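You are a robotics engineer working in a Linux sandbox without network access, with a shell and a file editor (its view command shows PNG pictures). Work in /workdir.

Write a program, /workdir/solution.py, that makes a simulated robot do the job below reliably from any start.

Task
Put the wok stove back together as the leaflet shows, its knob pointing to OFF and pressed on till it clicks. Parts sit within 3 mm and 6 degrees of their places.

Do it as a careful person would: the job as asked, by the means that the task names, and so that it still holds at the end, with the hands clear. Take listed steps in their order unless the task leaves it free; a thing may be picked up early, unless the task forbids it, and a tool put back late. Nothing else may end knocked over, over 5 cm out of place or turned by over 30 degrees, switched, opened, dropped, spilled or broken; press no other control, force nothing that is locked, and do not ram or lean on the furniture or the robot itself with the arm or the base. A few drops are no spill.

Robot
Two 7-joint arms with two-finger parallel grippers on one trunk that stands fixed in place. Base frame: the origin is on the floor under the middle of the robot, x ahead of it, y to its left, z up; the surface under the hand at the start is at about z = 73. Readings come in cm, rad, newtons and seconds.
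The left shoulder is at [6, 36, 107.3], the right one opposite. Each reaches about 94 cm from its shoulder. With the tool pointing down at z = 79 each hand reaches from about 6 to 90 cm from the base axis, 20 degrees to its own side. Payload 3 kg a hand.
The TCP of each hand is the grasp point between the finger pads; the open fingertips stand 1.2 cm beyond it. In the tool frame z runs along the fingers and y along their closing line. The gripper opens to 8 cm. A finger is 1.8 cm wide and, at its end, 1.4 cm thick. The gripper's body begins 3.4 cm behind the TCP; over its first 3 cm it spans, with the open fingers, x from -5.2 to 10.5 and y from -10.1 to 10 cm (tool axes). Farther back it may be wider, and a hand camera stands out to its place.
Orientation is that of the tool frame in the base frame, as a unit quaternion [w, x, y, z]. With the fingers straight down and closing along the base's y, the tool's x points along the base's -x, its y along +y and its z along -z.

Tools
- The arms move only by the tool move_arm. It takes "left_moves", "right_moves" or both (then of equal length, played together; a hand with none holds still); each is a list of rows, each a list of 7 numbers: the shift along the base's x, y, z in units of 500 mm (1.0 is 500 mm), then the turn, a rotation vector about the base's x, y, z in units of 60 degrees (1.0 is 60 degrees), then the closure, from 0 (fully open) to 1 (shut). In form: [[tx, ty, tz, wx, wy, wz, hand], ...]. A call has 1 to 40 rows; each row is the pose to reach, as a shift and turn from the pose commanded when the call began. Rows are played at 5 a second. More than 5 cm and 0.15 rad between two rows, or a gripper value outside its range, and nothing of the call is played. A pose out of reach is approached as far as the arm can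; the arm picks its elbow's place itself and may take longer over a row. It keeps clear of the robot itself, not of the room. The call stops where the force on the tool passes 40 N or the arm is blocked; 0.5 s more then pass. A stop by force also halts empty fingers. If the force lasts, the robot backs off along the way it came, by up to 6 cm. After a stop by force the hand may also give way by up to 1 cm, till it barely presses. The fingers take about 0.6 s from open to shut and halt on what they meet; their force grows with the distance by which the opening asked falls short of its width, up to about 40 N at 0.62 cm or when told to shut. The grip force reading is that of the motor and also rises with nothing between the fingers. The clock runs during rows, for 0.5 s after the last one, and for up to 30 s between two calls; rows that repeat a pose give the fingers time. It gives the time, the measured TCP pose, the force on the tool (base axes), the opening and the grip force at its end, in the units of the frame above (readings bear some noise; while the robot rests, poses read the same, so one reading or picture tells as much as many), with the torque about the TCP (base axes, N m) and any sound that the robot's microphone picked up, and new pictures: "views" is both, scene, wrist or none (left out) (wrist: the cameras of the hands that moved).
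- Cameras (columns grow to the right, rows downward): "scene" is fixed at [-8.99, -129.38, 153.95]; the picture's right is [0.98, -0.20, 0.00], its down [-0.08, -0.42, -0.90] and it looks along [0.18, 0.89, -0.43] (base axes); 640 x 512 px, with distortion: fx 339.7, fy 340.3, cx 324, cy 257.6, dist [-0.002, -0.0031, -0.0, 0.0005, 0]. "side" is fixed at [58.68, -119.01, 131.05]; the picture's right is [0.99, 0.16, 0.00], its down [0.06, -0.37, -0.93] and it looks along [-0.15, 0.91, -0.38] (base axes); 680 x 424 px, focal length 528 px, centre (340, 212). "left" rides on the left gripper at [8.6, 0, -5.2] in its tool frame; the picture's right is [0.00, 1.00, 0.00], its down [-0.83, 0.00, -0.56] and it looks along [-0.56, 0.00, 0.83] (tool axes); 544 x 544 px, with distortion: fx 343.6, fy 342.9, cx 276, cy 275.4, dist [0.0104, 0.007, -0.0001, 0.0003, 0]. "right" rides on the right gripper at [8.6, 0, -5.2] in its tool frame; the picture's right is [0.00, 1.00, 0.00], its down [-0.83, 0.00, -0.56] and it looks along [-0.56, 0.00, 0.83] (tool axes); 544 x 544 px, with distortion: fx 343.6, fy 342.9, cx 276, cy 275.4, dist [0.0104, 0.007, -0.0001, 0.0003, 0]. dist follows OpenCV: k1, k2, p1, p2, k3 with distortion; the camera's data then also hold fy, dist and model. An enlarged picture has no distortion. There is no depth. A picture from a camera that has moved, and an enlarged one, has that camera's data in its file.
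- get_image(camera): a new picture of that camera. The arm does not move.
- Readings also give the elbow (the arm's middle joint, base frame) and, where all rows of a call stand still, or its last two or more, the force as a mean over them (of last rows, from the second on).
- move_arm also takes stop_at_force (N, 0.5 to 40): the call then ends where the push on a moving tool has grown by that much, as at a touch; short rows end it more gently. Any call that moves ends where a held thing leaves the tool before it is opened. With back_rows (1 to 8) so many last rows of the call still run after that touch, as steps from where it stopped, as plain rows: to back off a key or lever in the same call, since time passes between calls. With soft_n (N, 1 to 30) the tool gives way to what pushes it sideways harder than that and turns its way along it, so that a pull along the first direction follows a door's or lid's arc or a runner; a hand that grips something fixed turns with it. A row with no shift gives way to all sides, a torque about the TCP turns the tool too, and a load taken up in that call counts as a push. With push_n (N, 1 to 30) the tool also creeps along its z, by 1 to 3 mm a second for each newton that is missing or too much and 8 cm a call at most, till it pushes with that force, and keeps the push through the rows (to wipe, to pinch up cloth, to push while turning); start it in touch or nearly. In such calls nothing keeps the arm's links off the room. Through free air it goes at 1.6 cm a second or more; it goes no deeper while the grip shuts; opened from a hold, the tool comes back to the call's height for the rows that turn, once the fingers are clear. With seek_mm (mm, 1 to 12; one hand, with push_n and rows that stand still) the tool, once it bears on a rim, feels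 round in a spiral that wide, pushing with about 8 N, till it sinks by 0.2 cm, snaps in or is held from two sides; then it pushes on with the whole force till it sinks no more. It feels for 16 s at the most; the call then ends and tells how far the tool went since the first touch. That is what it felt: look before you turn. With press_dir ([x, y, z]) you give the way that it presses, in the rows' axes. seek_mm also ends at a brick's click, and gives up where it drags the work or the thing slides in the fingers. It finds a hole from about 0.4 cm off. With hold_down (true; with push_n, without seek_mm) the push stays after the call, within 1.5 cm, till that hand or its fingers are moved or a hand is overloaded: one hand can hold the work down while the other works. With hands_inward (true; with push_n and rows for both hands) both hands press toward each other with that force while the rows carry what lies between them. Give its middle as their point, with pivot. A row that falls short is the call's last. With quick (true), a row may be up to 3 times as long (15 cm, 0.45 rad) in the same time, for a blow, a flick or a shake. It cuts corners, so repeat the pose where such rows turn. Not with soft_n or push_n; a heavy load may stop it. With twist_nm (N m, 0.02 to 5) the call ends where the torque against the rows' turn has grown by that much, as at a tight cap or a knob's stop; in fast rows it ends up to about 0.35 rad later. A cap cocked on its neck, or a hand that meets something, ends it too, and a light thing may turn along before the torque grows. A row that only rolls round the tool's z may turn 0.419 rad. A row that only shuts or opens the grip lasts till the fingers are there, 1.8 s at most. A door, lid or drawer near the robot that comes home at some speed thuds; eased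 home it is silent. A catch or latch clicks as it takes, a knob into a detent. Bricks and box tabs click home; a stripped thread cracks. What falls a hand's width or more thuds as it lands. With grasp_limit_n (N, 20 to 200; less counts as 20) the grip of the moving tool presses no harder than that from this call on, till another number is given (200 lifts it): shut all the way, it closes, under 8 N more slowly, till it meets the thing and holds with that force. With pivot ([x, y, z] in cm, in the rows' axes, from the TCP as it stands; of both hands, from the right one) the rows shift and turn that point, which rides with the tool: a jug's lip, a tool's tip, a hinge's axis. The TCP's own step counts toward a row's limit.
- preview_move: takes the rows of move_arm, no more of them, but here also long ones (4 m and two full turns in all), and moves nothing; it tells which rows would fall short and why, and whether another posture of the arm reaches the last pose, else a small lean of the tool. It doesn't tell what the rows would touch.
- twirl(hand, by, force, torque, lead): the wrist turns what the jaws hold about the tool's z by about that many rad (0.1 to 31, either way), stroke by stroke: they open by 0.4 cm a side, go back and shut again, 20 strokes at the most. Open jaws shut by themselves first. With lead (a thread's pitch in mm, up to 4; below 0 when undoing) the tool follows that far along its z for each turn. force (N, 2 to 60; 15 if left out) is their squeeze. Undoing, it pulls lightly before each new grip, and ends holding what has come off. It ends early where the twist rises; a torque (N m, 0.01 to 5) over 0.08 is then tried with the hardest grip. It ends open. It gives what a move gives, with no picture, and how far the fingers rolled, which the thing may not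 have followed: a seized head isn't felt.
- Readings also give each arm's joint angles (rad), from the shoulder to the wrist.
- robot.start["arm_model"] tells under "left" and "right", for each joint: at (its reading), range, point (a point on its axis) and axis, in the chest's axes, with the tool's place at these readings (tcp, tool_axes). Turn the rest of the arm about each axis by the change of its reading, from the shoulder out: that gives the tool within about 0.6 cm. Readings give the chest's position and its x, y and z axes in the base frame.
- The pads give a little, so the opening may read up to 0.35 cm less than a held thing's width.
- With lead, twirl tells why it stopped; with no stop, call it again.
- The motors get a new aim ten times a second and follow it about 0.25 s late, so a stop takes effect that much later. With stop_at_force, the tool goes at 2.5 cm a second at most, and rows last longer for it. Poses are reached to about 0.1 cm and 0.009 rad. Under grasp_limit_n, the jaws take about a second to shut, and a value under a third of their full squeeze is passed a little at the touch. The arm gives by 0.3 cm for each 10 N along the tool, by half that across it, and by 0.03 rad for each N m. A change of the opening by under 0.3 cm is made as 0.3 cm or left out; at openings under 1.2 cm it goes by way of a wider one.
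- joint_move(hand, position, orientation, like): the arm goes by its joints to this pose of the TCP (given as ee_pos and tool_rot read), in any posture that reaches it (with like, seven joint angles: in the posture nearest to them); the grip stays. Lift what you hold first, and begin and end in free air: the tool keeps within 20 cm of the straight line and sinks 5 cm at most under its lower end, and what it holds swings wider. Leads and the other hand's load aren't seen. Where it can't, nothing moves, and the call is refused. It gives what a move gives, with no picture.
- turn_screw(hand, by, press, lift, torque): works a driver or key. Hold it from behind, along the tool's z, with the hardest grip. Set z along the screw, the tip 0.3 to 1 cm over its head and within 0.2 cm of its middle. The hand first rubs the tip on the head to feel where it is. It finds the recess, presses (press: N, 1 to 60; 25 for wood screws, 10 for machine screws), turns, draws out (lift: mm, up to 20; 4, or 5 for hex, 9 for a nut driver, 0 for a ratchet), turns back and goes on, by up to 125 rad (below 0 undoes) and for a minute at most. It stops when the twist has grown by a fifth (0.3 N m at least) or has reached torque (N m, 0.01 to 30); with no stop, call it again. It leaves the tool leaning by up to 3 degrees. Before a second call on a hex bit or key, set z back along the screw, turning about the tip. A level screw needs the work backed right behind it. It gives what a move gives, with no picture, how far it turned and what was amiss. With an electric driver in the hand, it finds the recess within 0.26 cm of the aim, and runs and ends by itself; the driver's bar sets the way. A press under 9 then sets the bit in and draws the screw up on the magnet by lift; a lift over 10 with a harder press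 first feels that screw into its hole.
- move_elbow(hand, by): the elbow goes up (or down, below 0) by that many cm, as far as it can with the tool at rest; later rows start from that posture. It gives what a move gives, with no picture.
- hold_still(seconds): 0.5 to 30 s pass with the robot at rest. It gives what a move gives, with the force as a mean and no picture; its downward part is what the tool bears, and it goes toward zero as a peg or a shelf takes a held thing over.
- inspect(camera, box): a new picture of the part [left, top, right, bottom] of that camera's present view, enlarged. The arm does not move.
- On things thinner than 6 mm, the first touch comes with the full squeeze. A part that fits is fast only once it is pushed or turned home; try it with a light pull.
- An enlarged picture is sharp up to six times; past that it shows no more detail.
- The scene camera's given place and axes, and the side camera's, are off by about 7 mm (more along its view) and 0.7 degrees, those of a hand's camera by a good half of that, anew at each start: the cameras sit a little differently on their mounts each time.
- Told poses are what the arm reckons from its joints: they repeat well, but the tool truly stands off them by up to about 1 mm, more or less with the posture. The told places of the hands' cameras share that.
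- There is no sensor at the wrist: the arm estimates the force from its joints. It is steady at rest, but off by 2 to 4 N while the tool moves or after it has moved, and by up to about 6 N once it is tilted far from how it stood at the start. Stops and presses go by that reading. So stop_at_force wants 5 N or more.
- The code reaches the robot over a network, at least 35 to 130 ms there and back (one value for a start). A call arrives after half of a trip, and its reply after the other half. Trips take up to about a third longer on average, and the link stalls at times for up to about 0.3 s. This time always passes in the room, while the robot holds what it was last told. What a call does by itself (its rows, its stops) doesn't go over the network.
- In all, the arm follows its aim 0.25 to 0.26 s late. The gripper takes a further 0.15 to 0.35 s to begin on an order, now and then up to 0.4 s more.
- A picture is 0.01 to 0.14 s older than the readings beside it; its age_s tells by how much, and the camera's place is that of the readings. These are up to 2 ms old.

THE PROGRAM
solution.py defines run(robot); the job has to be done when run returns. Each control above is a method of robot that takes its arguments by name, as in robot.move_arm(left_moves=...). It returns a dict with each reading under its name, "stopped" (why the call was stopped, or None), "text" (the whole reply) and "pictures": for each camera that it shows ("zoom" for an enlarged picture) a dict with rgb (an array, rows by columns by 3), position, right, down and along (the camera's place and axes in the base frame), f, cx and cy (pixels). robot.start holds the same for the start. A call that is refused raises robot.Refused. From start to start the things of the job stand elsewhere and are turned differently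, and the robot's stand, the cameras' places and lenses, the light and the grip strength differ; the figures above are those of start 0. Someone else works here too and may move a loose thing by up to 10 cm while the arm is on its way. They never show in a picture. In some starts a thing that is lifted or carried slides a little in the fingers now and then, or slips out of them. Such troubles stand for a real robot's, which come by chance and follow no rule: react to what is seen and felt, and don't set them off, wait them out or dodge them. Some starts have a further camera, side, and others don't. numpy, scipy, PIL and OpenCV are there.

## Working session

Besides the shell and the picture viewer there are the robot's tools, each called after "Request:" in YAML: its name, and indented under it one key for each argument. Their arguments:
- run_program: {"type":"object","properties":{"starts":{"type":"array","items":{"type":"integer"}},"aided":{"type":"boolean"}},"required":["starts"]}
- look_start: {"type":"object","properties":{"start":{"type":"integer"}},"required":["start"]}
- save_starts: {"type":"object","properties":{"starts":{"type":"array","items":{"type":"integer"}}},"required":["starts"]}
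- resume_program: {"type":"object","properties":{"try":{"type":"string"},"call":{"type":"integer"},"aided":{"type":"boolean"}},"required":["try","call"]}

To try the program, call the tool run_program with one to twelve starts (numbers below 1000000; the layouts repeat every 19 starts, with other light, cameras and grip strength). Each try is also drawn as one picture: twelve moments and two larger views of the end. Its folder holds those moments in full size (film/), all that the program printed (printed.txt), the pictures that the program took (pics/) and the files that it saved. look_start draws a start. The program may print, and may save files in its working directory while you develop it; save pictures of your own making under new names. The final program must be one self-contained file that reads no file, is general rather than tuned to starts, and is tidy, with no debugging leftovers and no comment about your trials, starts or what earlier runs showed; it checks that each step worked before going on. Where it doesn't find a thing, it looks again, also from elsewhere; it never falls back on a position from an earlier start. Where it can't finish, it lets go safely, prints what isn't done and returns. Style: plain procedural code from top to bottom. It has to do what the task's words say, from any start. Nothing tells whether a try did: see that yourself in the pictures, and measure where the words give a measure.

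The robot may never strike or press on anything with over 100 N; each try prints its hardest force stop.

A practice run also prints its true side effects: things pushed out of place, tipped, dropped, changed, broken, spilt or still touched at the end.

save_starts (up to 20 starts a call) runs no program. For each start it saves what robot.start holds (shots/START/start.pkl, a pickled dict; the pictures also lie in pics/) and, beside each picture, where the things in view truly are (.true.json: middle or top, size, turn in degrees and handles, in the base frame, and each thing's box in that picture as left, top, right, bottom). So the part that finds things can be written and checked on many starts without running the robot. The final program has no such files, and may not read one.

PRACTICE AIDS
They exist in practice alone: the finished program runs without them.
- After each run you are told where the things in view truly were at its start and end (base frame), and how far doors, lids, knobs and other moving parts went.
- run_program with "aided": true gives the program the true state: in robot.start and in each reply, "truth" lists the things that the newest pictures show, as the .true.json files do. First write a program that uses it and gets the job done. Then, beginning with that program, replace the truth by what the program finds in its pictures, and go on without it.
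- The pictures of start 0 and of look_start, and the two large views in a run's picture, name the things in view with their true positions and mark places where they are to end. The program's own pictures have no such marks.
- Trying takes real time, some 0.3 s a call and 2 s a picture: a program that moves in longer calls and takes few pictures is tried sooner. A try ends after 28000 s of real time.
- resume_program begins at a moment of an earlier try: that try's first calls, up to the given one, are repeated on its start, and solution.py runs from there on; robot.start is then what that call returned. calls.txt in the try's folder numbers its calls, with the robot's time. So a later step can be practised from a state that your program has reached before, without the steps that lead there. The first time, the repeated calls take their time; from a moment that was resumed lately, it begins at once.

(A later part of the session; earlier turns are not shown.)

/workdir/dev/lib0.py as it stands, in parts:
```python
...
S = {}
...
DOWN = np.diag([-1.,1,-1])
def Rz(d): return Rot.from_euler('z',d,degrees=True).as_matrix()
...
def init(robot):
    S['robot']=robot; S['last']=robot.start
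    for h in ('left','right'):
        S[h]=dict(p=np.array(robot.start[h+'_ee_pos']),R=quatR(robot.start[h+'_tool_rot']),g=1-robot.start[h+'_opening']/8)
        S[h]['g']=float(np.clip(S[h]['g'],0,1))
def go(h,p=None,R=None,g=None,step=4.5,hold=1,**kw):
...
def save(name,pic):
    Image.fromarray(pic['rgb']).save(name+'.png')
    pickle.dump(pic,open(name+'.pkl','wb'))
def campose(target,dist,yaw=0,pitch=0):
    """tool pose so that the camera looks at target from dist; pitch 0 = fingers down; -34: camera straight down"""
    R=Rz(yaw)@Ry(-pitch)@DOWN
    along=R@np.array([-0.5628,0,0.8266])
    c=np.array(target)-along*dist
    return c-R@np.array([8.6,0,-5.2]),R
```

```bash
cd /workdir; cat > dev/mont.py <<'EOF'
import sys
from PIL import Image, ImageDraw
def mont(out,files,cols=3,size=544,rot=180):
    ims=[Image.open(f).convert('RGB').rotate(rot) for f in files]
    rows=(len(ims)+cols-1)//cols
    M=Image.new('RGB',(cols*size,rows*size))
    for k,im in enumerate(ims):
        s=size/max(im.size); im=im.resize((int(im.width*s),int(im.height*s)),Image.LANCZOS)
        ImageDraw.Draw(im).text((3,3),'/'.join(files[k].split('/')[-2:]),fill=(255,255,0))
        M.paste(im,((k%cols)*size,(k//cols)*size))
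    M.save(out)
if __name__=='__main__':
    mont(sys.argv[1],sys.argv[5:],int(sys.argv[2]),int(sys.argv[3]),int(sys.argv[4]))
EOF
cd runs/003_start0; python3 ../../dev/mont.py /tmp/a.png 3 544 180 leaf_z{0,1,2,3,4,5}.png;  python3 ../../dev/mont.py /tmp/b.png 3 500 180 burner_base_a.png flame_ring_a.png ring_cap_a.png burner_crown_a.png centre_cap_a.png gas_knob_a.png gas_knob_b.png centre_cap_b.png pan_a.png; python3 ../../dev/mont.py /tmp/c.png 3 500 180 stove_*.png supp_*.png
```

```text
(no output)
```

View /tmp/a.png

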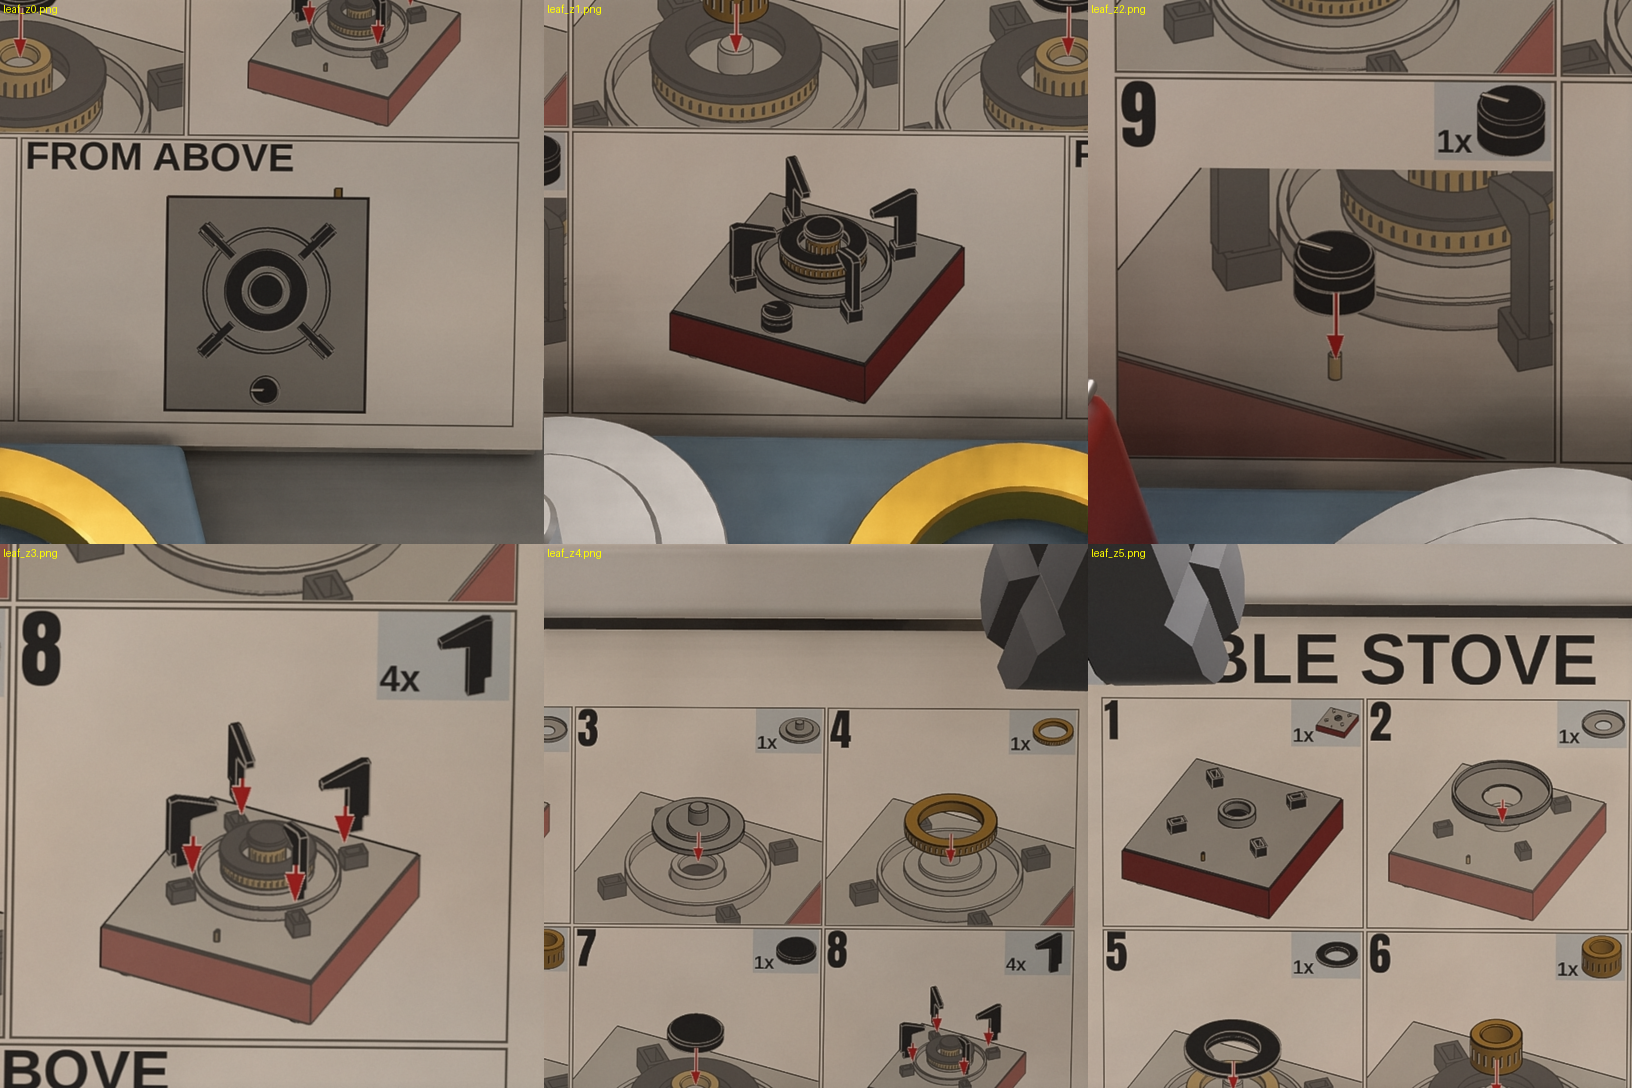

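View /tmp/b.png

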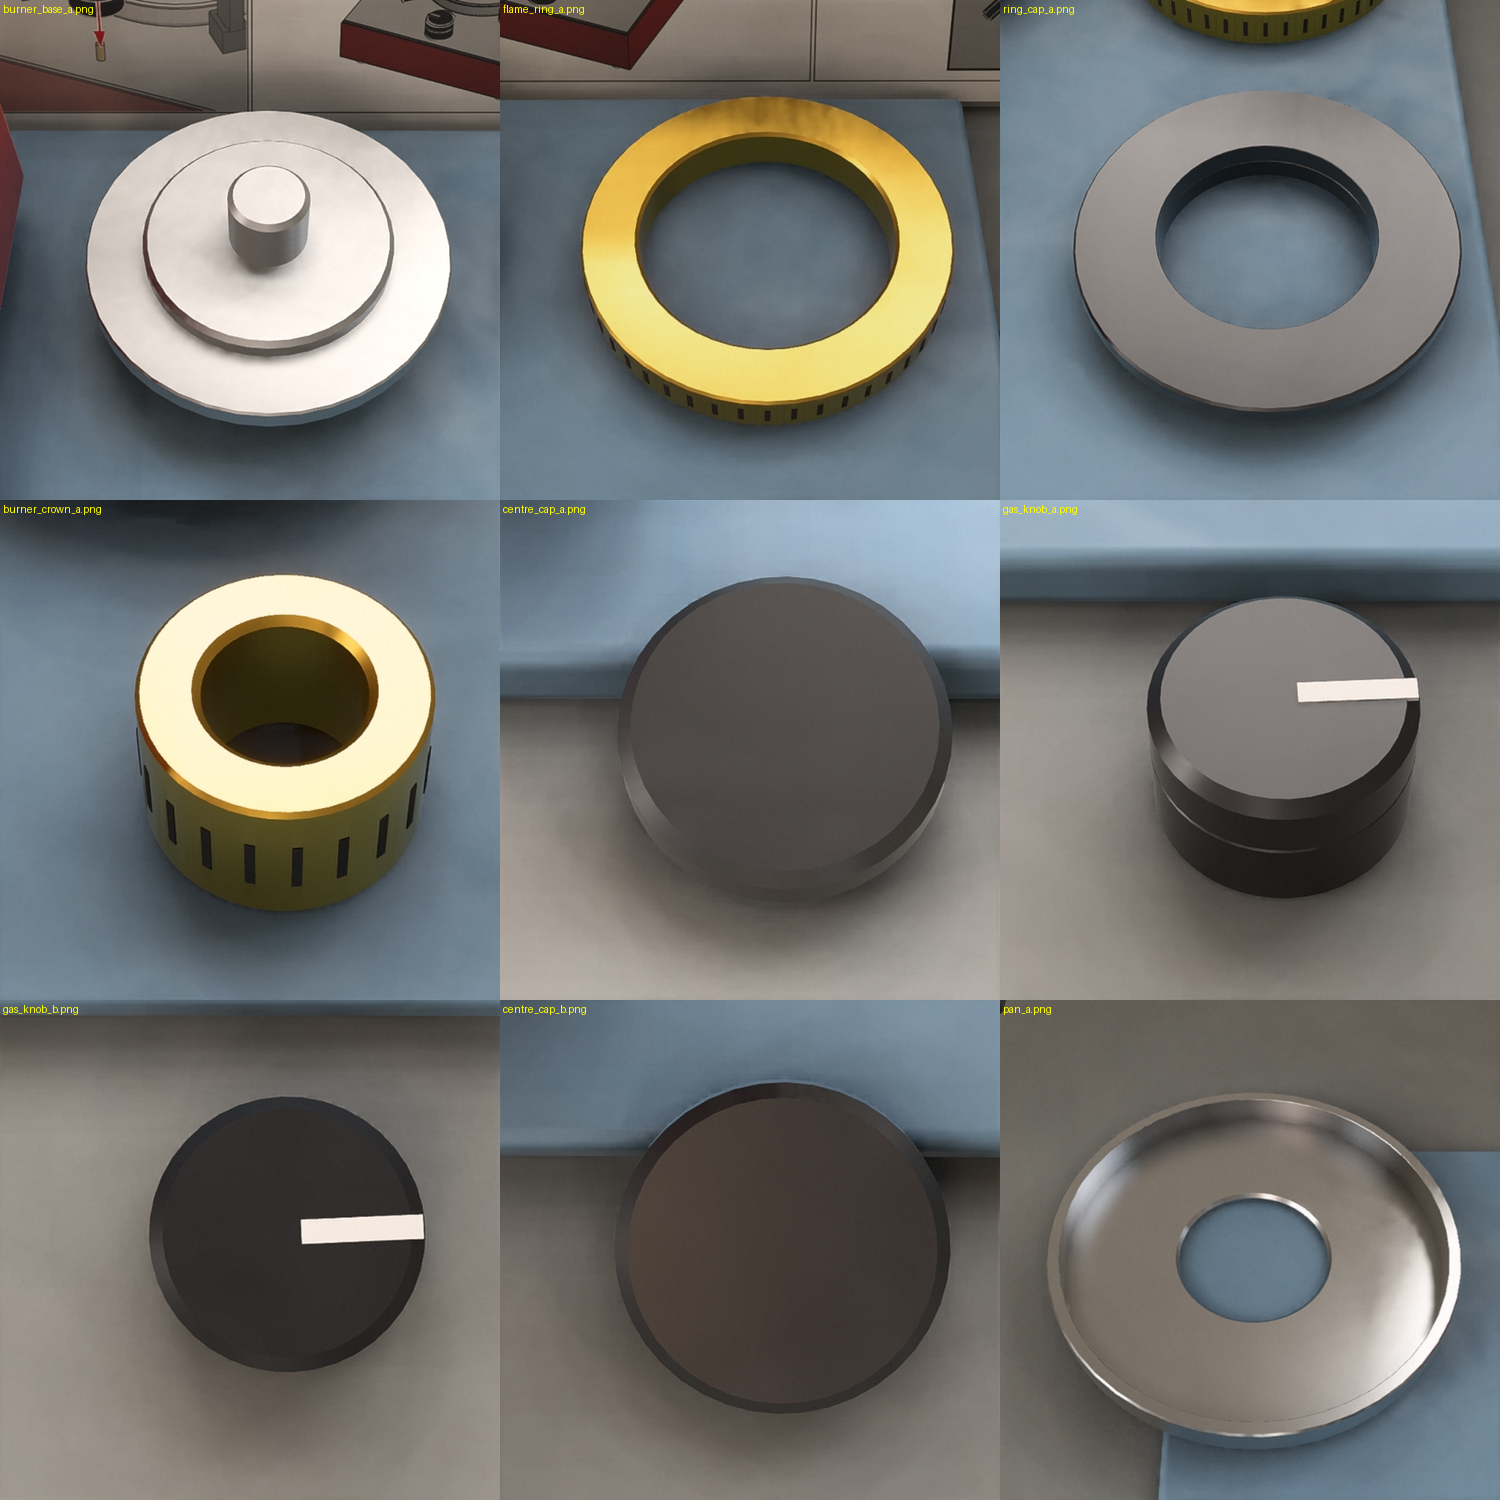

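View /tmp/c.png

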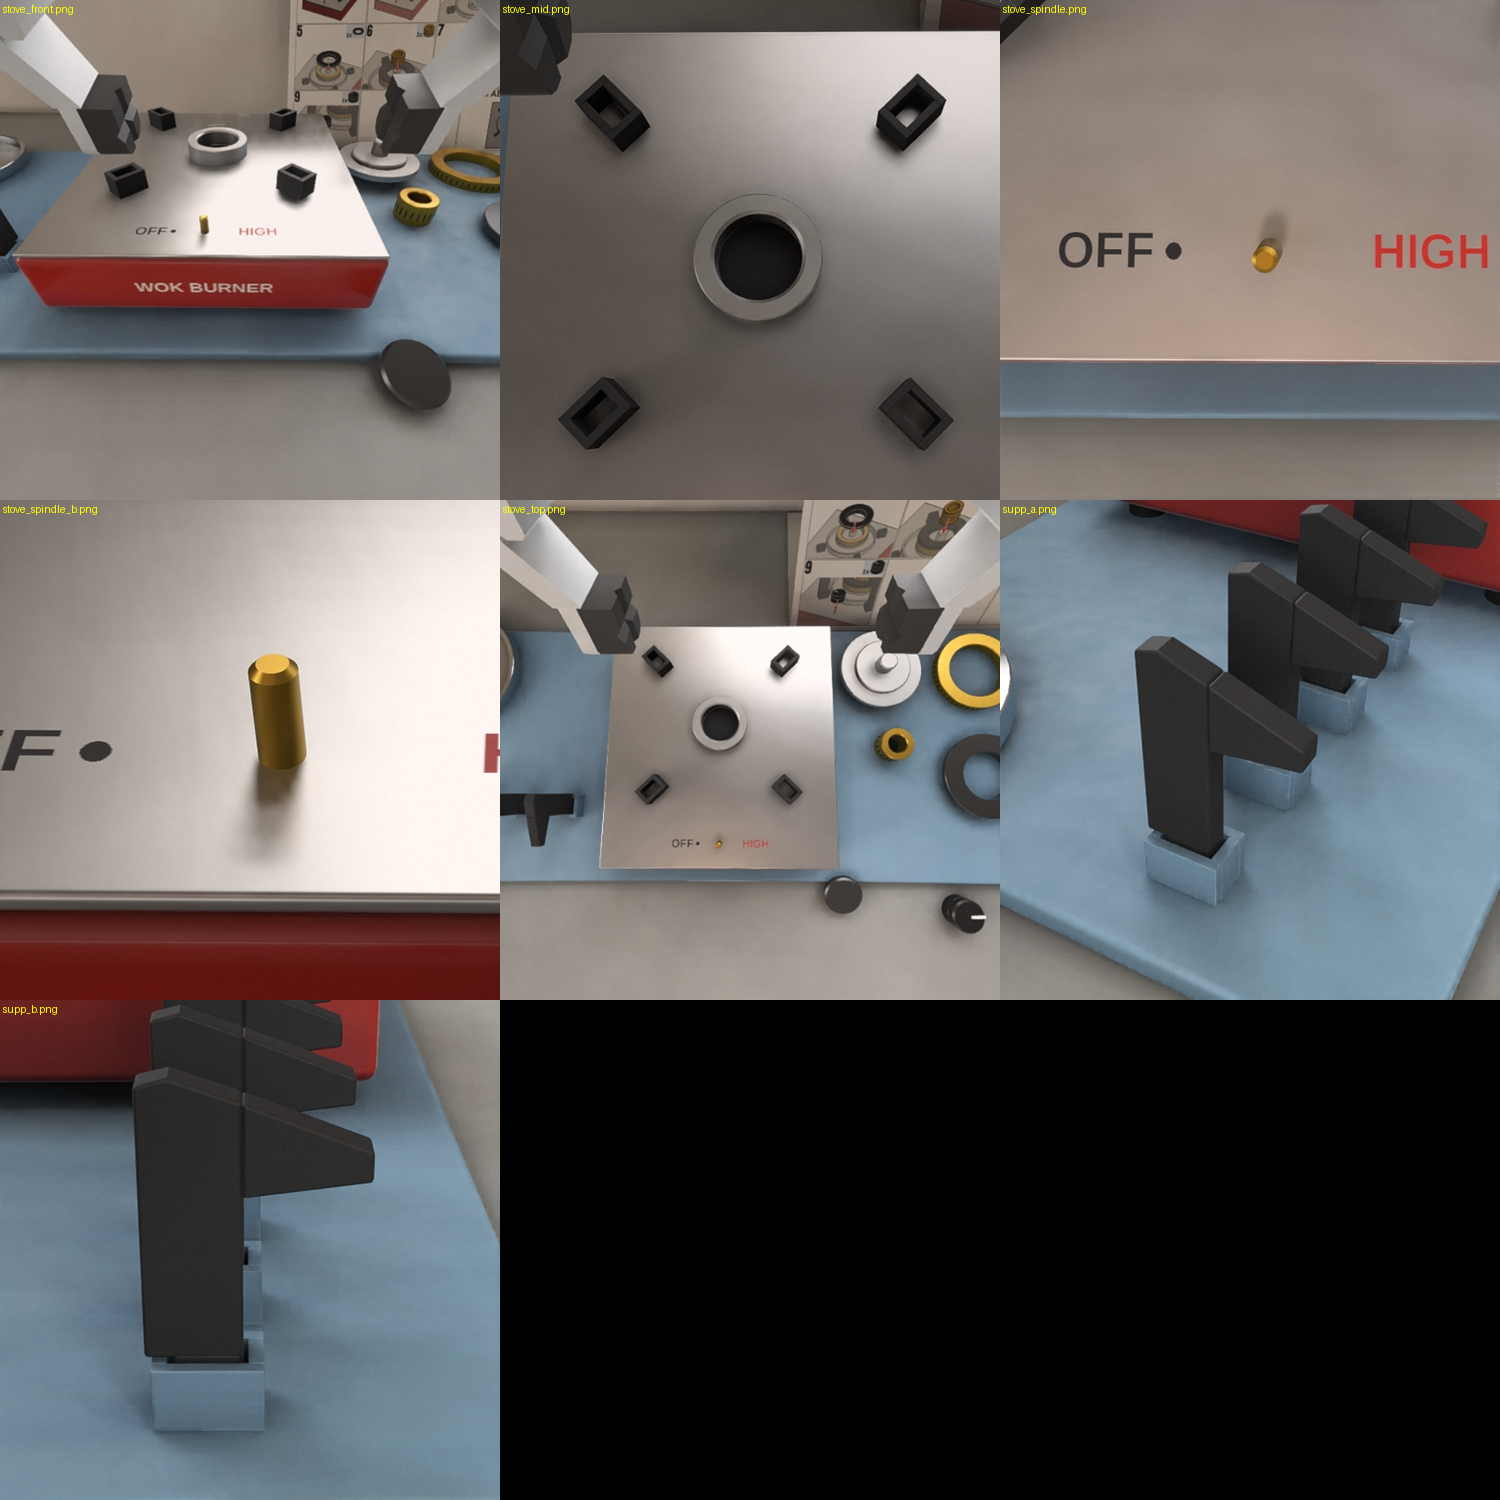

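```bash
cd /workdir; cat dev/lib0.py > solution.py; cat >> solution.py <<'EOF'
def run(robot):
    init(robot)
    go('right',[55,-18,105],DOWN)
    p,R=campose([53,-18,112],48,-90,55.75); r=go('left',p,R); print(r['text'])
    for k,yaw in enumerate((0,90,45)):
        r=go('right',[55,-18,105],Rz(yaw)@DOWN); print(r['right_ee_pos'],r['right_tool_rot'])
        save('g%d'%k,robot.inspect(camera='left',box=[156,156,396,396])['pictures']['zoom'])
        save('gz%d'%k,robot.inspect(camera='left',box=[240,260,340,360])['pictures']['zoom'])
    r=go('right',[55,-18,105],Rz(90)@DOWN,g=1,hold=5); print(r['text'])
    save('gz3',robot.inspect(camera='left',box=[226,260,326,360])['pictures']['zoom'])
    save('own_shut',robot.inspect(camera='right',box=[176,320,376,520])['pictures']['zoom'])
    r=go('right',g=0.5,hold=5); print(r['text'])
    save('own_half',robot.inspect(camera='right',box=[156,300,396,540])['pictures']['zoom'])
EOF
```

```text
(no output)
```

Request:
run_program:
  starts: [0]

```text
start 0: the program ran to its end; ended at 18 s after 16 calls; force stops 0; side effects: none; picture: runs/004_start0/film.png
truly, at the start (base frame, cm): drip pan middle [78.1, 34.7, 75.0], turned -81.0 degrees; burner base middle [77.8, -22.5, 76.5], turned -90.0 degrees; flame ring middle [77.8, -35.5, 74.9], turned -90.0 degrees; ring cap middle [63.8, -35.5, 74.9], turned -90.0 degrees; burner crown middle [67.7, -23.9, 75.5], turned -13.0 degrees; centre cap middle [49.0, -16.9, 74.0], turned 98.0 degrees; wok support middle [58.6, 34.0, 78.8], turned 0.0 degrees; wok support middle [58.6, 28.5, 78.8], turned 0.0 degrees; wok support middle [58.6, 23.0, 78.8], turned 0.0 degrees; wok support middle [58.6, 17.5, 78.8], turned 0.0 degrees; gas knob middle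 [46.9, -31.5, 74.2], turned 93.0 degrees; wok stove middle [67.9, -2.0, 78.6], turned -90.0 degrees; stove leaflet middle [94.3, -32.0, 86.3], turned -90.0 degrees; blue draining board middle [67.3, -2.0, 74.5], turned -90.0 degrees
truly, at the end (base frame, cm): drip pan middle [78.1, 34.7, 75.0], turned -81.0 degrees; burner base middle [77.8, -22.5, 76.5], turned -90.0 degrees; flame ring middle [77.8, -35.5, 74.9], turned -90.0 degrees; ring cap middle [63.8, -35.5, 74.9], turned -90.0 degrees; burner crown middle [67.7, -23.9, 75.5], turned -13.0 degrees; centre cap middle [49.0, -16.9, 74.0], turned 98.0 degrees; wok support middle [58.6, 34.0, 78.8], turned 0.0 degrees; wok support middle [58.6, 28.5, 78.8], turned 0.0 degrees; wok support middle [58.6, 23.0, 78.8], turned 0.0 degrees; wok support middle [58.6, 17.5, 78.8], turned 0.0 degrees; gas knob middle [46.9, -31.5, 74.2], turned 93.0 degrees; wok stove middle [67.9, -2.0, 78.6], turned -90.0 degrees; blue draining board middle [67.3, -2.0, 74.5], turned -90.0 degrees
.331]
left_force: [-1.8, 2.9, 1.5]
left_moment: [0.03, -0.26, 0.3]
left_opening: 7.99
left_grip_force: 0.1
left_joint angles: [0.695, -0.3, -0.625, 2.276, 0.881, 1.187, -1.873]
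left_elbow: [6.8, 41.62, 139.5]
right_ee_pos: [54.98, -18.04, 105.0]
right_tool_rot: [0.001, 0.0, 1.0, 0.001]
right_force: [0.1, -0.2, -2.9]
right_moment: [0.13, 0.09, -0.36]
right_opening: 7.99
right_grip_force: 0.1
right_joint angles: [0.195, -0.056, 0.154, 2.192, 0.01, 1.004, 0.342]
right_elbow: [11.99, -33.5, 139.31]
left joints allow a turn about the tool's z of: [2.967, -4.014]
chest position: [-0.02, 0.0, 107.31]
chest axes: [[1.0, 0.0, 0.0001], [0.0, 1.0, 0.0], [-0.0001, 0.0, 1.0]]
[54.98, -18.04, 105.01] [0.001, -0.001, 1.0, 0.001]
[54.99, -18.0, 105.01] [0.001, 0.708, -0.706, -0.001]
[55.0, -18.04, 105.01] [0.0, -0.381, 0.925, 0.001]
clock: 14.9
left_ee_pos: [52.99, 20.84, 116.2]
left_tool_rot: [0.332, 0.625, 0.624, -0.331]
left_force: [-1.9, 2.7, 1.3]
left_mean force: [-2.04, 2.84, 1.41]
left_moment: [0.03, -0.27, 0.29]
left_opening: 7.99
left_grip_force: 0.1
left_joint angles: [0.693, -0.3, -0.625, 2.278, 0.881, 1.185, -1.871]
left_elbow: [6.8, 41.62, 139.5]
right_ee_pos: [54.97, -17.98, 105.01]
right_tool_rot: [0.001, 0.708, -0.706, -0.001]
right_force: [0.7, -0.4, -1.3]
right_mean force: [0.69, -0.58, -1.31]
right_moment: [0.14, 0.26, -0.3]
right_opening: 0.0
right_grip_force: 31.0
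right_joint angles: [0.23, -0.054, 0.12, 2.189, 0.009, 1.009, -1.227]
right_elbow: [12.12, -33.59, 139.31]
right joints allow a turn about the tool's z of: [3.316, -2.269]
chest position: [-0.01, 0.0, 107.31]
chest axes: [[1.0, 0.0, 0.0], [0.0, 1.0, 0.0], [0.0, 0.0, 1.0]]
clock: 17.6
left_ee_pos: [52.99, 20.84, 116.2]
left_tool_rot: [0.332, 0.625, 0.624, -0.331]
left_force: [-2.0, 3.0, 1.5]
left_mean force: [-2.05, 2.8, 1.43]
left_moment: [0.03, -0.27, 0.29]
left_opening: 7.99
left_grip_force: 0.1
left_joint angles: [0.693, -0.3, -0.625, 2.278, 0.881, 1.185, -1.871]
left_elbow: [6.8, 41.62, 139.5]
right_ee_pos: [54.97, -17.98, 105.01]
right_tool_rot: [0.001, 0.708, -0.706, -0.001]
right_force: [0.8, -0.6, -1.2]
right_mean force: [0.71, -0.55, -1.28]
right_moment: [0.16, 0.27, -0.3]
right_opening: 4.01
right_grip_force: 0.0
right_joint angles: [0.23, -0.054, 0.12, 2.189, 0.009, 1.009, -1.227]
right_elbow: [12.12, -33.59, 139.31]
right joints allow a turn about the tool's z of: [3.316, -2.269]
chest position: [-0.01, 0.0, 107.31]
chest axes: [[1.0, 0.0, 0.0], [0.0, 1.0, 0.0], [0.0, 0.0, 1.0]]
```

Request:
look_start:
  start: 4

```text
clock: 0.0
left_ee_pos: [47.18, 26.94, 105.75]
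left_tool_rot: [0.0, 0.0, 1.0, 0.0]
left_force: [0.0, 0.0, 0.0]
left_moment: [0.0, 0.0, 0.0]
left_opening: 8.0
left_grip_force: 0.1
left_joint angles: [0.086, -0.367, 0.126, 2.492, 0.054, 1.014, 0.175]
left_elbow: [2.19, 35.3, 139.7]
right_ee_pos: [59.42, -20.1, 105.2]
right_tool_rot: [-0.001, 0.001, 1.0, 0.0]
right_force: [0.0, 0.0, 0.0]
right_moment: [0.0, 0.0, 0.0]
right_opening: 8.0
right_grip_force: 0.0
right_joint angles: [0.206, 0.047, 0.084, 2.061, -0.003, 1.035, 0.295]
right_elbow: [15.4, -33.29, 138.5]
chest position: [0.01, -0.01, 107.29]
chest axes: [[1.0, 0.0004, 0.0], [-0.0004, 1.0, 0.0], [0.0, 0.0, 1.0]]
pictures: runs/005_start4/pics/000_scene.png, runs/005_start4/pics/000_right.png, runs/005_start4/pics/000_left.png, runs/005_start4/pics/000_side.png
```

```bash
cd /workdir/runs/004_start0; python3 ../../dev/mont.py /tmp/a.png 3 500 180 g0.png g1.png g2.png gz0.png gz1.png gz3.png own_shut.png own_half.png; cd ../005_start4/pics;  python3 ../../../dev/mont.py /tmp/b.png 2 680 0 000_right.png 000_side.png
```

```text
(no output)
```

View /tmp/a.png

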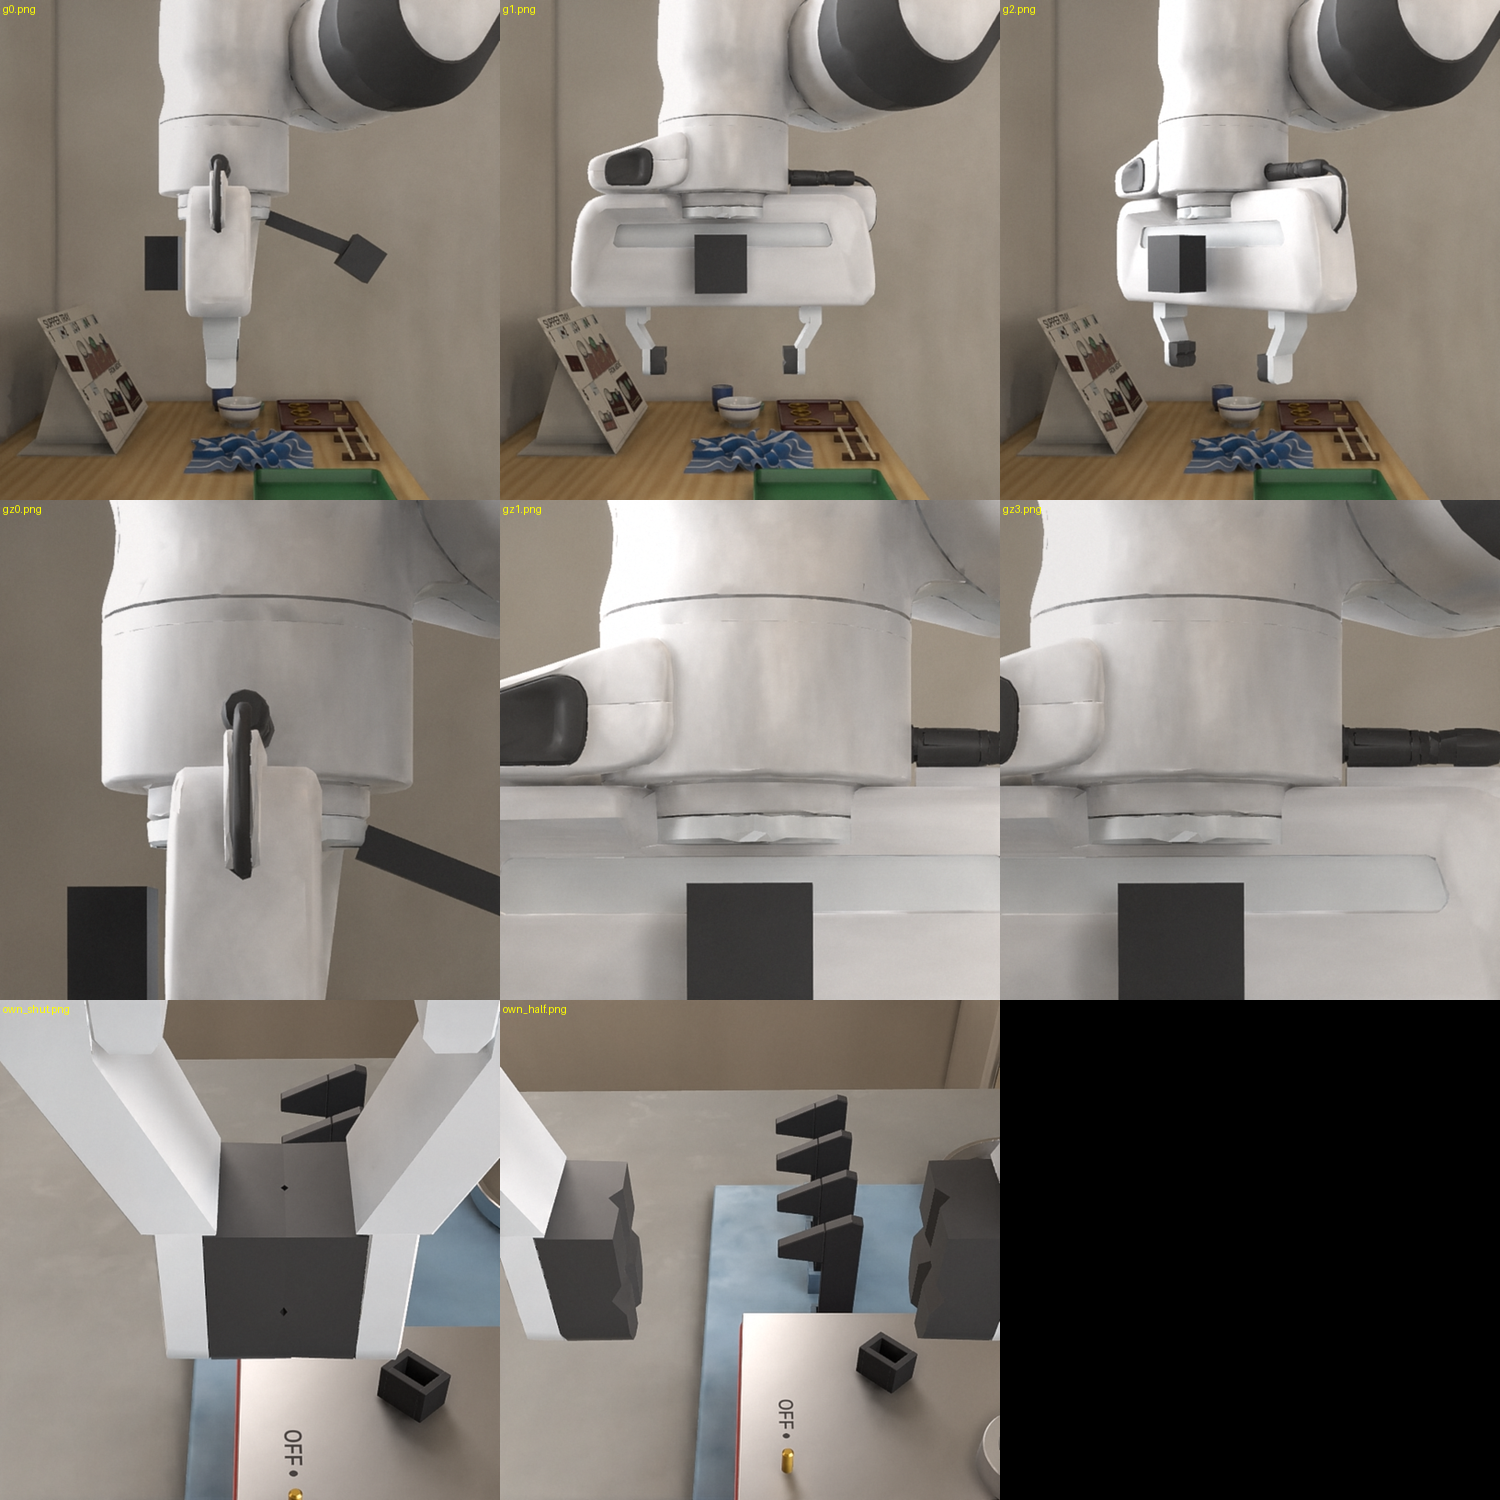

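View /tmp/b.png

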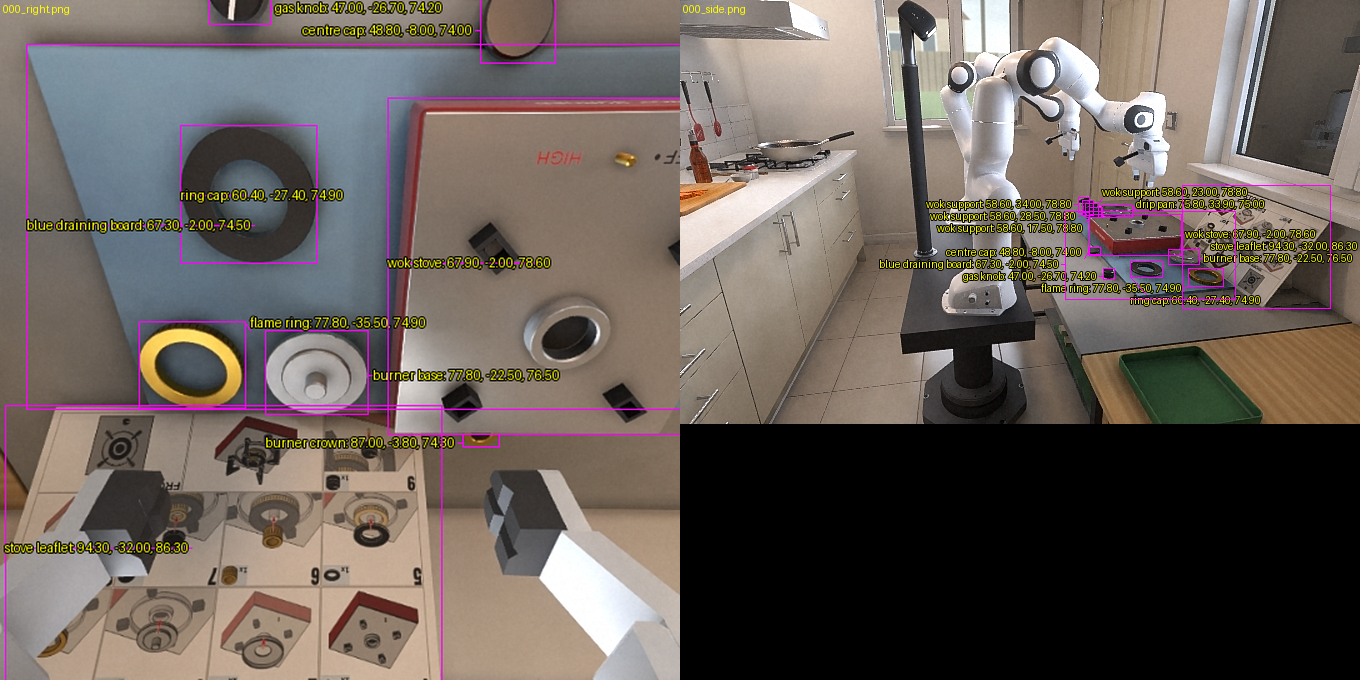

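```bash
cd /workdir; cat > dev/rect.py <<'EOF'
import numpy as np, cv2, pickle
def project(pic,P):
    d=P-pic['position']; z=d@pic['along']; x=(d@pic['right'])/z; y=(d@pic['down'])/z
    if 'dist' in pic:
        k1,k2,p1,p2,k3=pic['dist']; r2=x*x+y*y; s=1+k1*r2+k2*r2*r2+k3*r2**3
        x,y=x*s+2*p1*x*y+p2*(r2+2*x*x),y*s+p1*(r2+2*y*y)+2*p2*x*y
    return np.stack([pic['cx']+pic['f']*x,pic['cy']+pic.get('fy',pic['f'])*y],-1)
def rect(pic,o,ex,ey,xr,yr,ppc=30,grid=1,gain=1):
    xs=np.arange(xr[0],xr[1],1/ppc); ys=np.arange(yr[1],yr[0],-1/ppc)
    X,Y=np.meshgrid(xs,ys); P=np.array(o)+X[...,None]*np.array(ex)+Y[...,None]*np.array(ey)
    uv=(project(pic,P)-0.5).astype(np.float32)
    im=cv2.remap(pic['rgb'],uv[...,0],uv[...,1],cv2.INTER_CUBIC)
    im=np.clip(255*(im/255.)**(1/gain),0,255).astype(np.uint8)
    ov=im.copy()
    for x in np.arange(np.ceil(xr[0]/grid)*grid,xr[1],grid):
        u=int(round((x-xr[0])*ppc)); cv2.line(ov,(u,0),(u,im.shape[0]),(0,255,0),1); cv2.putText(im,'%g'%x,(u+2,10),0,0.35,(255,0,0))
    for y in np.arange(np.ceil(yr[0]/grid)*grid,yr[1],grid):
        v=int(round((yr[1]-y)*ppc)); cv2.line(ov,(0,v),(im.shape[1],v),(0,255,0),1); cv2.putText(im,'%g'%y,(2,v-2),0,0.35,(255,0,0))
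    return cv2.addWeighted(im,0.75,ov,0.25,0)
EOF
python3 -c "
import sys; sys.path.insert(0,'dev')
from rect import *
a=rect(pickle.load(open('runs/004_start0/g0.pkl','rb')),[54.98,-18,105],[-1,0,0],[0,0,1],(-8,14),(-3,18),34)
b=rect(pickle.load(open('runs/004_start0/g1.pkl','rb')),[54.98,-18,105],[-1,0,0],[0,0,1],(-12,12),(-3,18),34)
cv2.imwrite('/tmp/a.png',np.hstack([a,b])[...,::-1])
"
```

```text
(no output)
```

View /tmp/a.png

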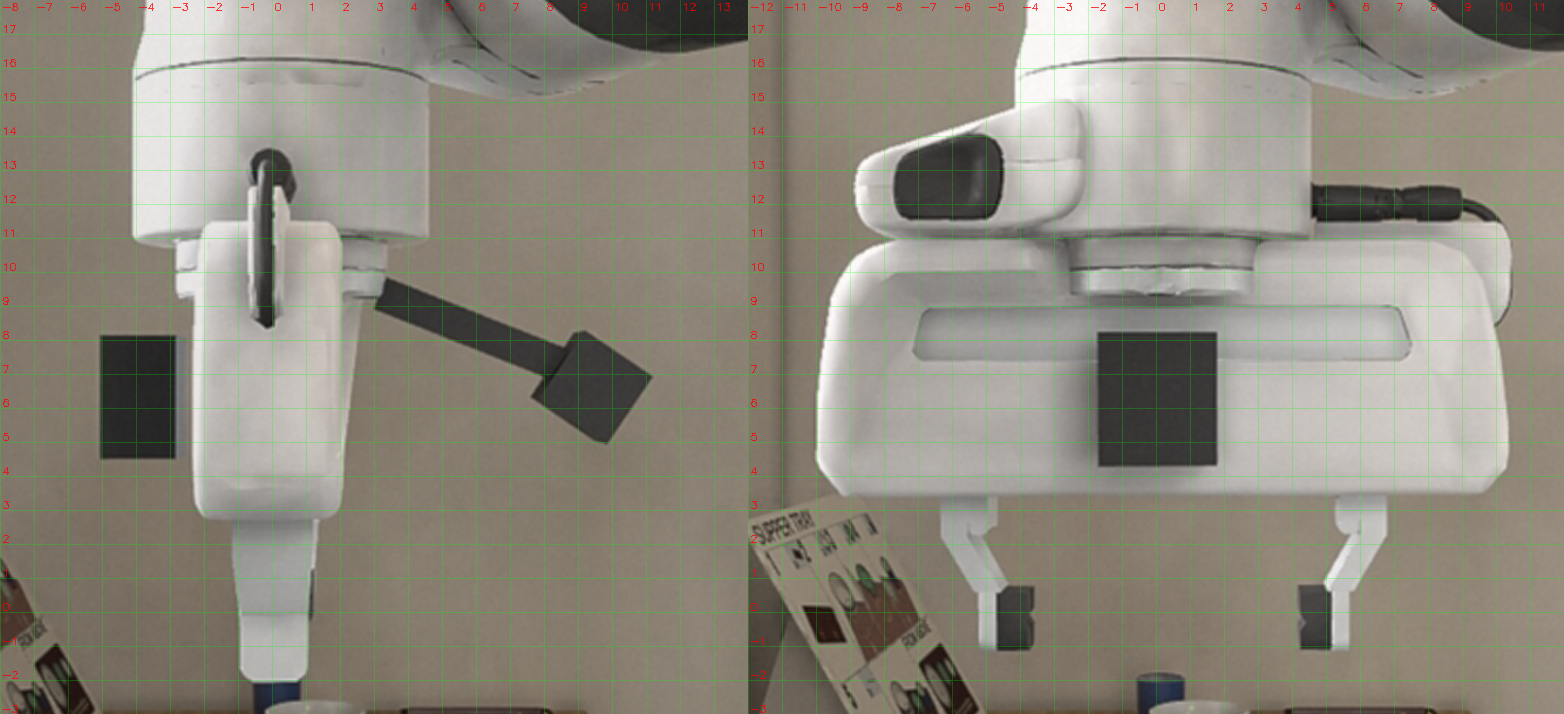

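```bash
cd /workdir
cat dev/lib0.py > solution.py; cat >> solution.py <<'EOF'
def zoom(h,name,target,half):
    pic=S['cam']
    d=np.array(target)-pic['position']; z=d@pic['along']
    u=pic['cx']+pic['f']*(d@pic['right'])/z; v=pic['cy']+pic['f']*(d@pic['down'])/z; s=max(46,half*pic['f']/z)
    if not(20<u<524 and 20<v<524): return
    u=np.clip(u,s,544-s); v=np.clip(v,s,544-s)
    box=[int(max(0,u-s)),int(max(0,v-s)),int(min(544,u+s)),int(min(544,v+s))]
    save(name,S['robot'].inspect(camera=h,box=box)['pictures']['zoom'])
def shot(h,name):
    S['cam']=S['robot'].get_image(camera=h)['pictures'][h]; save(name,S['cam'])
def run(robot):
    init(robot)
    C=np.array([69.9,-2,82])
    go('left',[45,35,110])
    for k,(yaw,pitch,dist) in enumerate([(0,-15,32),(0,15,30),(45,0,30),(90,5,32),(-30,-5,34),(130,-15,32)]):
        p,R=campose(C+[-3,0,0],dist,yaw,pitch); r=go('right',p,R,hold=3); print(p,r['right_ee_pos'])
        shot('right','st%d_full'%k)
        zoom('right','st%d_collar'%k,C,4)
        for j,(a,b) in enumerate([(1,1),(1,-1),(-1,1),(-1,-1)]):
            zoom('right','st%d_s%d'%(k,j),C+[7.4*a,7.4*b,0],3)
        zoom('right','st%d_sp'%k,C+[-13.3,0,0],4.5)
    go('right',[55,-25,105],DOWN)
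    T={t['name']:t['centre'] for t in robot.start['truth']}
    for n,half in (('burner base',6.5),('flame ring',6.5),('ring cap',6.5),('burner crown',3),('centre cap',3),('gas knob',3)):
        for k,(yaw,pitch) in enumerate([(0,0),(60,-5),(-40,10)]):
            if n=='burner base' and k==2: pitch=-5
            p,R=campose(T[n],27,yaw,pitch); go('right',p,R,hold=3); shot('right','tmp'); zoom('right',n.replace(' ','_')+'_%d'%k,T[n],half)
EOF
```

```text
(no output)
```

Request:
run_program:
  starts: [0]
  aided: true

```text
start 0: the program ran to its end; ended at 96 s after 104 calls; force stops 0; side effects: none; picture: runs/006_start0/film.png
truly, at the start (base frame, cm): drip pan middle [78.1, 34.7, 75.0], turned -81.0 degrees; burner base middle [77.8, -22.5, 76.5], turned -90.0 degrees; flame ring middle [77.8, -35.5, 74.9], turned -90.0 degrees; ring cap middle [63.8, -35.5, 74.9], turned -90.0 degrees; burner crown middle [67.7, -23.9, 75.5], turned -13.0 degrees; centre cap middle [49.0, -16.9, 74.0], turned 98.0 degrees; wok support middle [58.6, 34.0, 78.8], turned 0.0 degrees; wok support middle [58.6, 28.5, 78.8], turned 0.0 degrees; wok support middle [58.6, 23.0, 78.8], turned 0.0 degrees; wok support middle [58.6, 17.5, 78.8], turned 0.0 degrees; gas knob middle [46.9, -31.5, 74.2], turned 93.0 degrees; wok stove middle [67.9, -2.0, 78.6], turned -90.0 degrees; stove leaflet middle [94.3, -32.0, 86.3], turned -90.0 degrees; blue draining board middle [67.3, -2.0, 74.5], turned -90.0 degrees
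truly, at the end (base frame, cm): drip pan middle [78.1, 34.7, 75.0], turned -81.0 degrees; burner base middle [77.8, -22.5, 76.5], turned -90.0 degrees; flame ring middle [77.8, -35.5, 74.9], turned -90.0 degrees; ring cap middle [63.8, -35.5, 74.9], turned -90.0 degrees; burner crown middle [67.7, -23.9, 75.5], turned -13.0 degrees; centre cap middle [49.0, -16.9, 74.0], turned 98.0 degrees; wok support middle [58.6, 34.0, 78.8], turned 0.0 degrees; wok support middle [58.6, 28.5, 78.8], turned 0.0 degrees; wok support middle [58.6, 23.0, 78.8], turned 0.0 degrees; wok support middle [58.6, 17.5, 78.8], turned 0.0 degrees; gas knob middle [46.9, -31.5, 74.2], turned 93.0 degrees; wok stove middle [67.9, -2.0, 78.6], turned -90.0 degrees; blue draining board middle [67.3, -2.0, 74.5], turned -90.0 degrees
[ 63.31123964  -2.         104.96246661] [63.3, -2.03, 104.98]
[53.82593481 -2.         98.78615737] [53.82, -2.07, 98.76]
[ 61.04232742  -7.85767258 101.598     ] [61.03, -7.97, 101.56]
[ 66.9        -13.22595775 102.35023209] [66.88, -13.29, 102.3]
[ 59.539771     2.24943019 105.73544502] [59.49, 2.19, 105.75]
[ 69.2068107   -4.74914993 104.96246661] [69.22, -4.72, 105.02]
```

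```bash
cd /workdir; python3 -c "
import sys; sys.path.insert(0,'dev')
from rect import *
L=lambda n: pickle.load(open('runs/006_start0/%s.pkl'%n,'rb'))
s=2**-.5
a=rect(L('st0_collar'),[69.9,-2,82.9],[0,-1,0],[1,0,0],(-4,4),(-4,4),60,0.5,1.5)
b=rect(L('st0_s2'),[69.9,-2,83.0],[-s,s,0],[-s,-s,0],(8.5,12.5),(-2,2),120,0.5,2.2)
c=rect(L('st0_s0'),[69.9,-2,83.0],[s,s,0],[-s,s,0],(8.5,12.5),(-2,2),120,0.5,2.2)
d=rect(L('st0_sp'),[69.9,-2,81.4],[0,-1,0],[1,0,0],(-6,6),(-19,-7),40,1,1)
e=rect(L('st0_full'),[69.9,-2,81.4],[0,-1,0],[1,0,0],(-16,16),(-19,13),15,2,1)
f=rect(L('st3_full'),[69.9,-2,81.4],[0,-1,0],[1,0,0],(-16,16),(-19,13),15,2,1)
r=lambda x: cv2.resize(x,(480,480))
cv2.imwrite('/tmp/a.png',np.vstack([np.hstack([r(a),r(b),r(c)]),np.hstack([r(d),r(e),r(f)])])[...,::-1])
"
```

```text
(no output)
```

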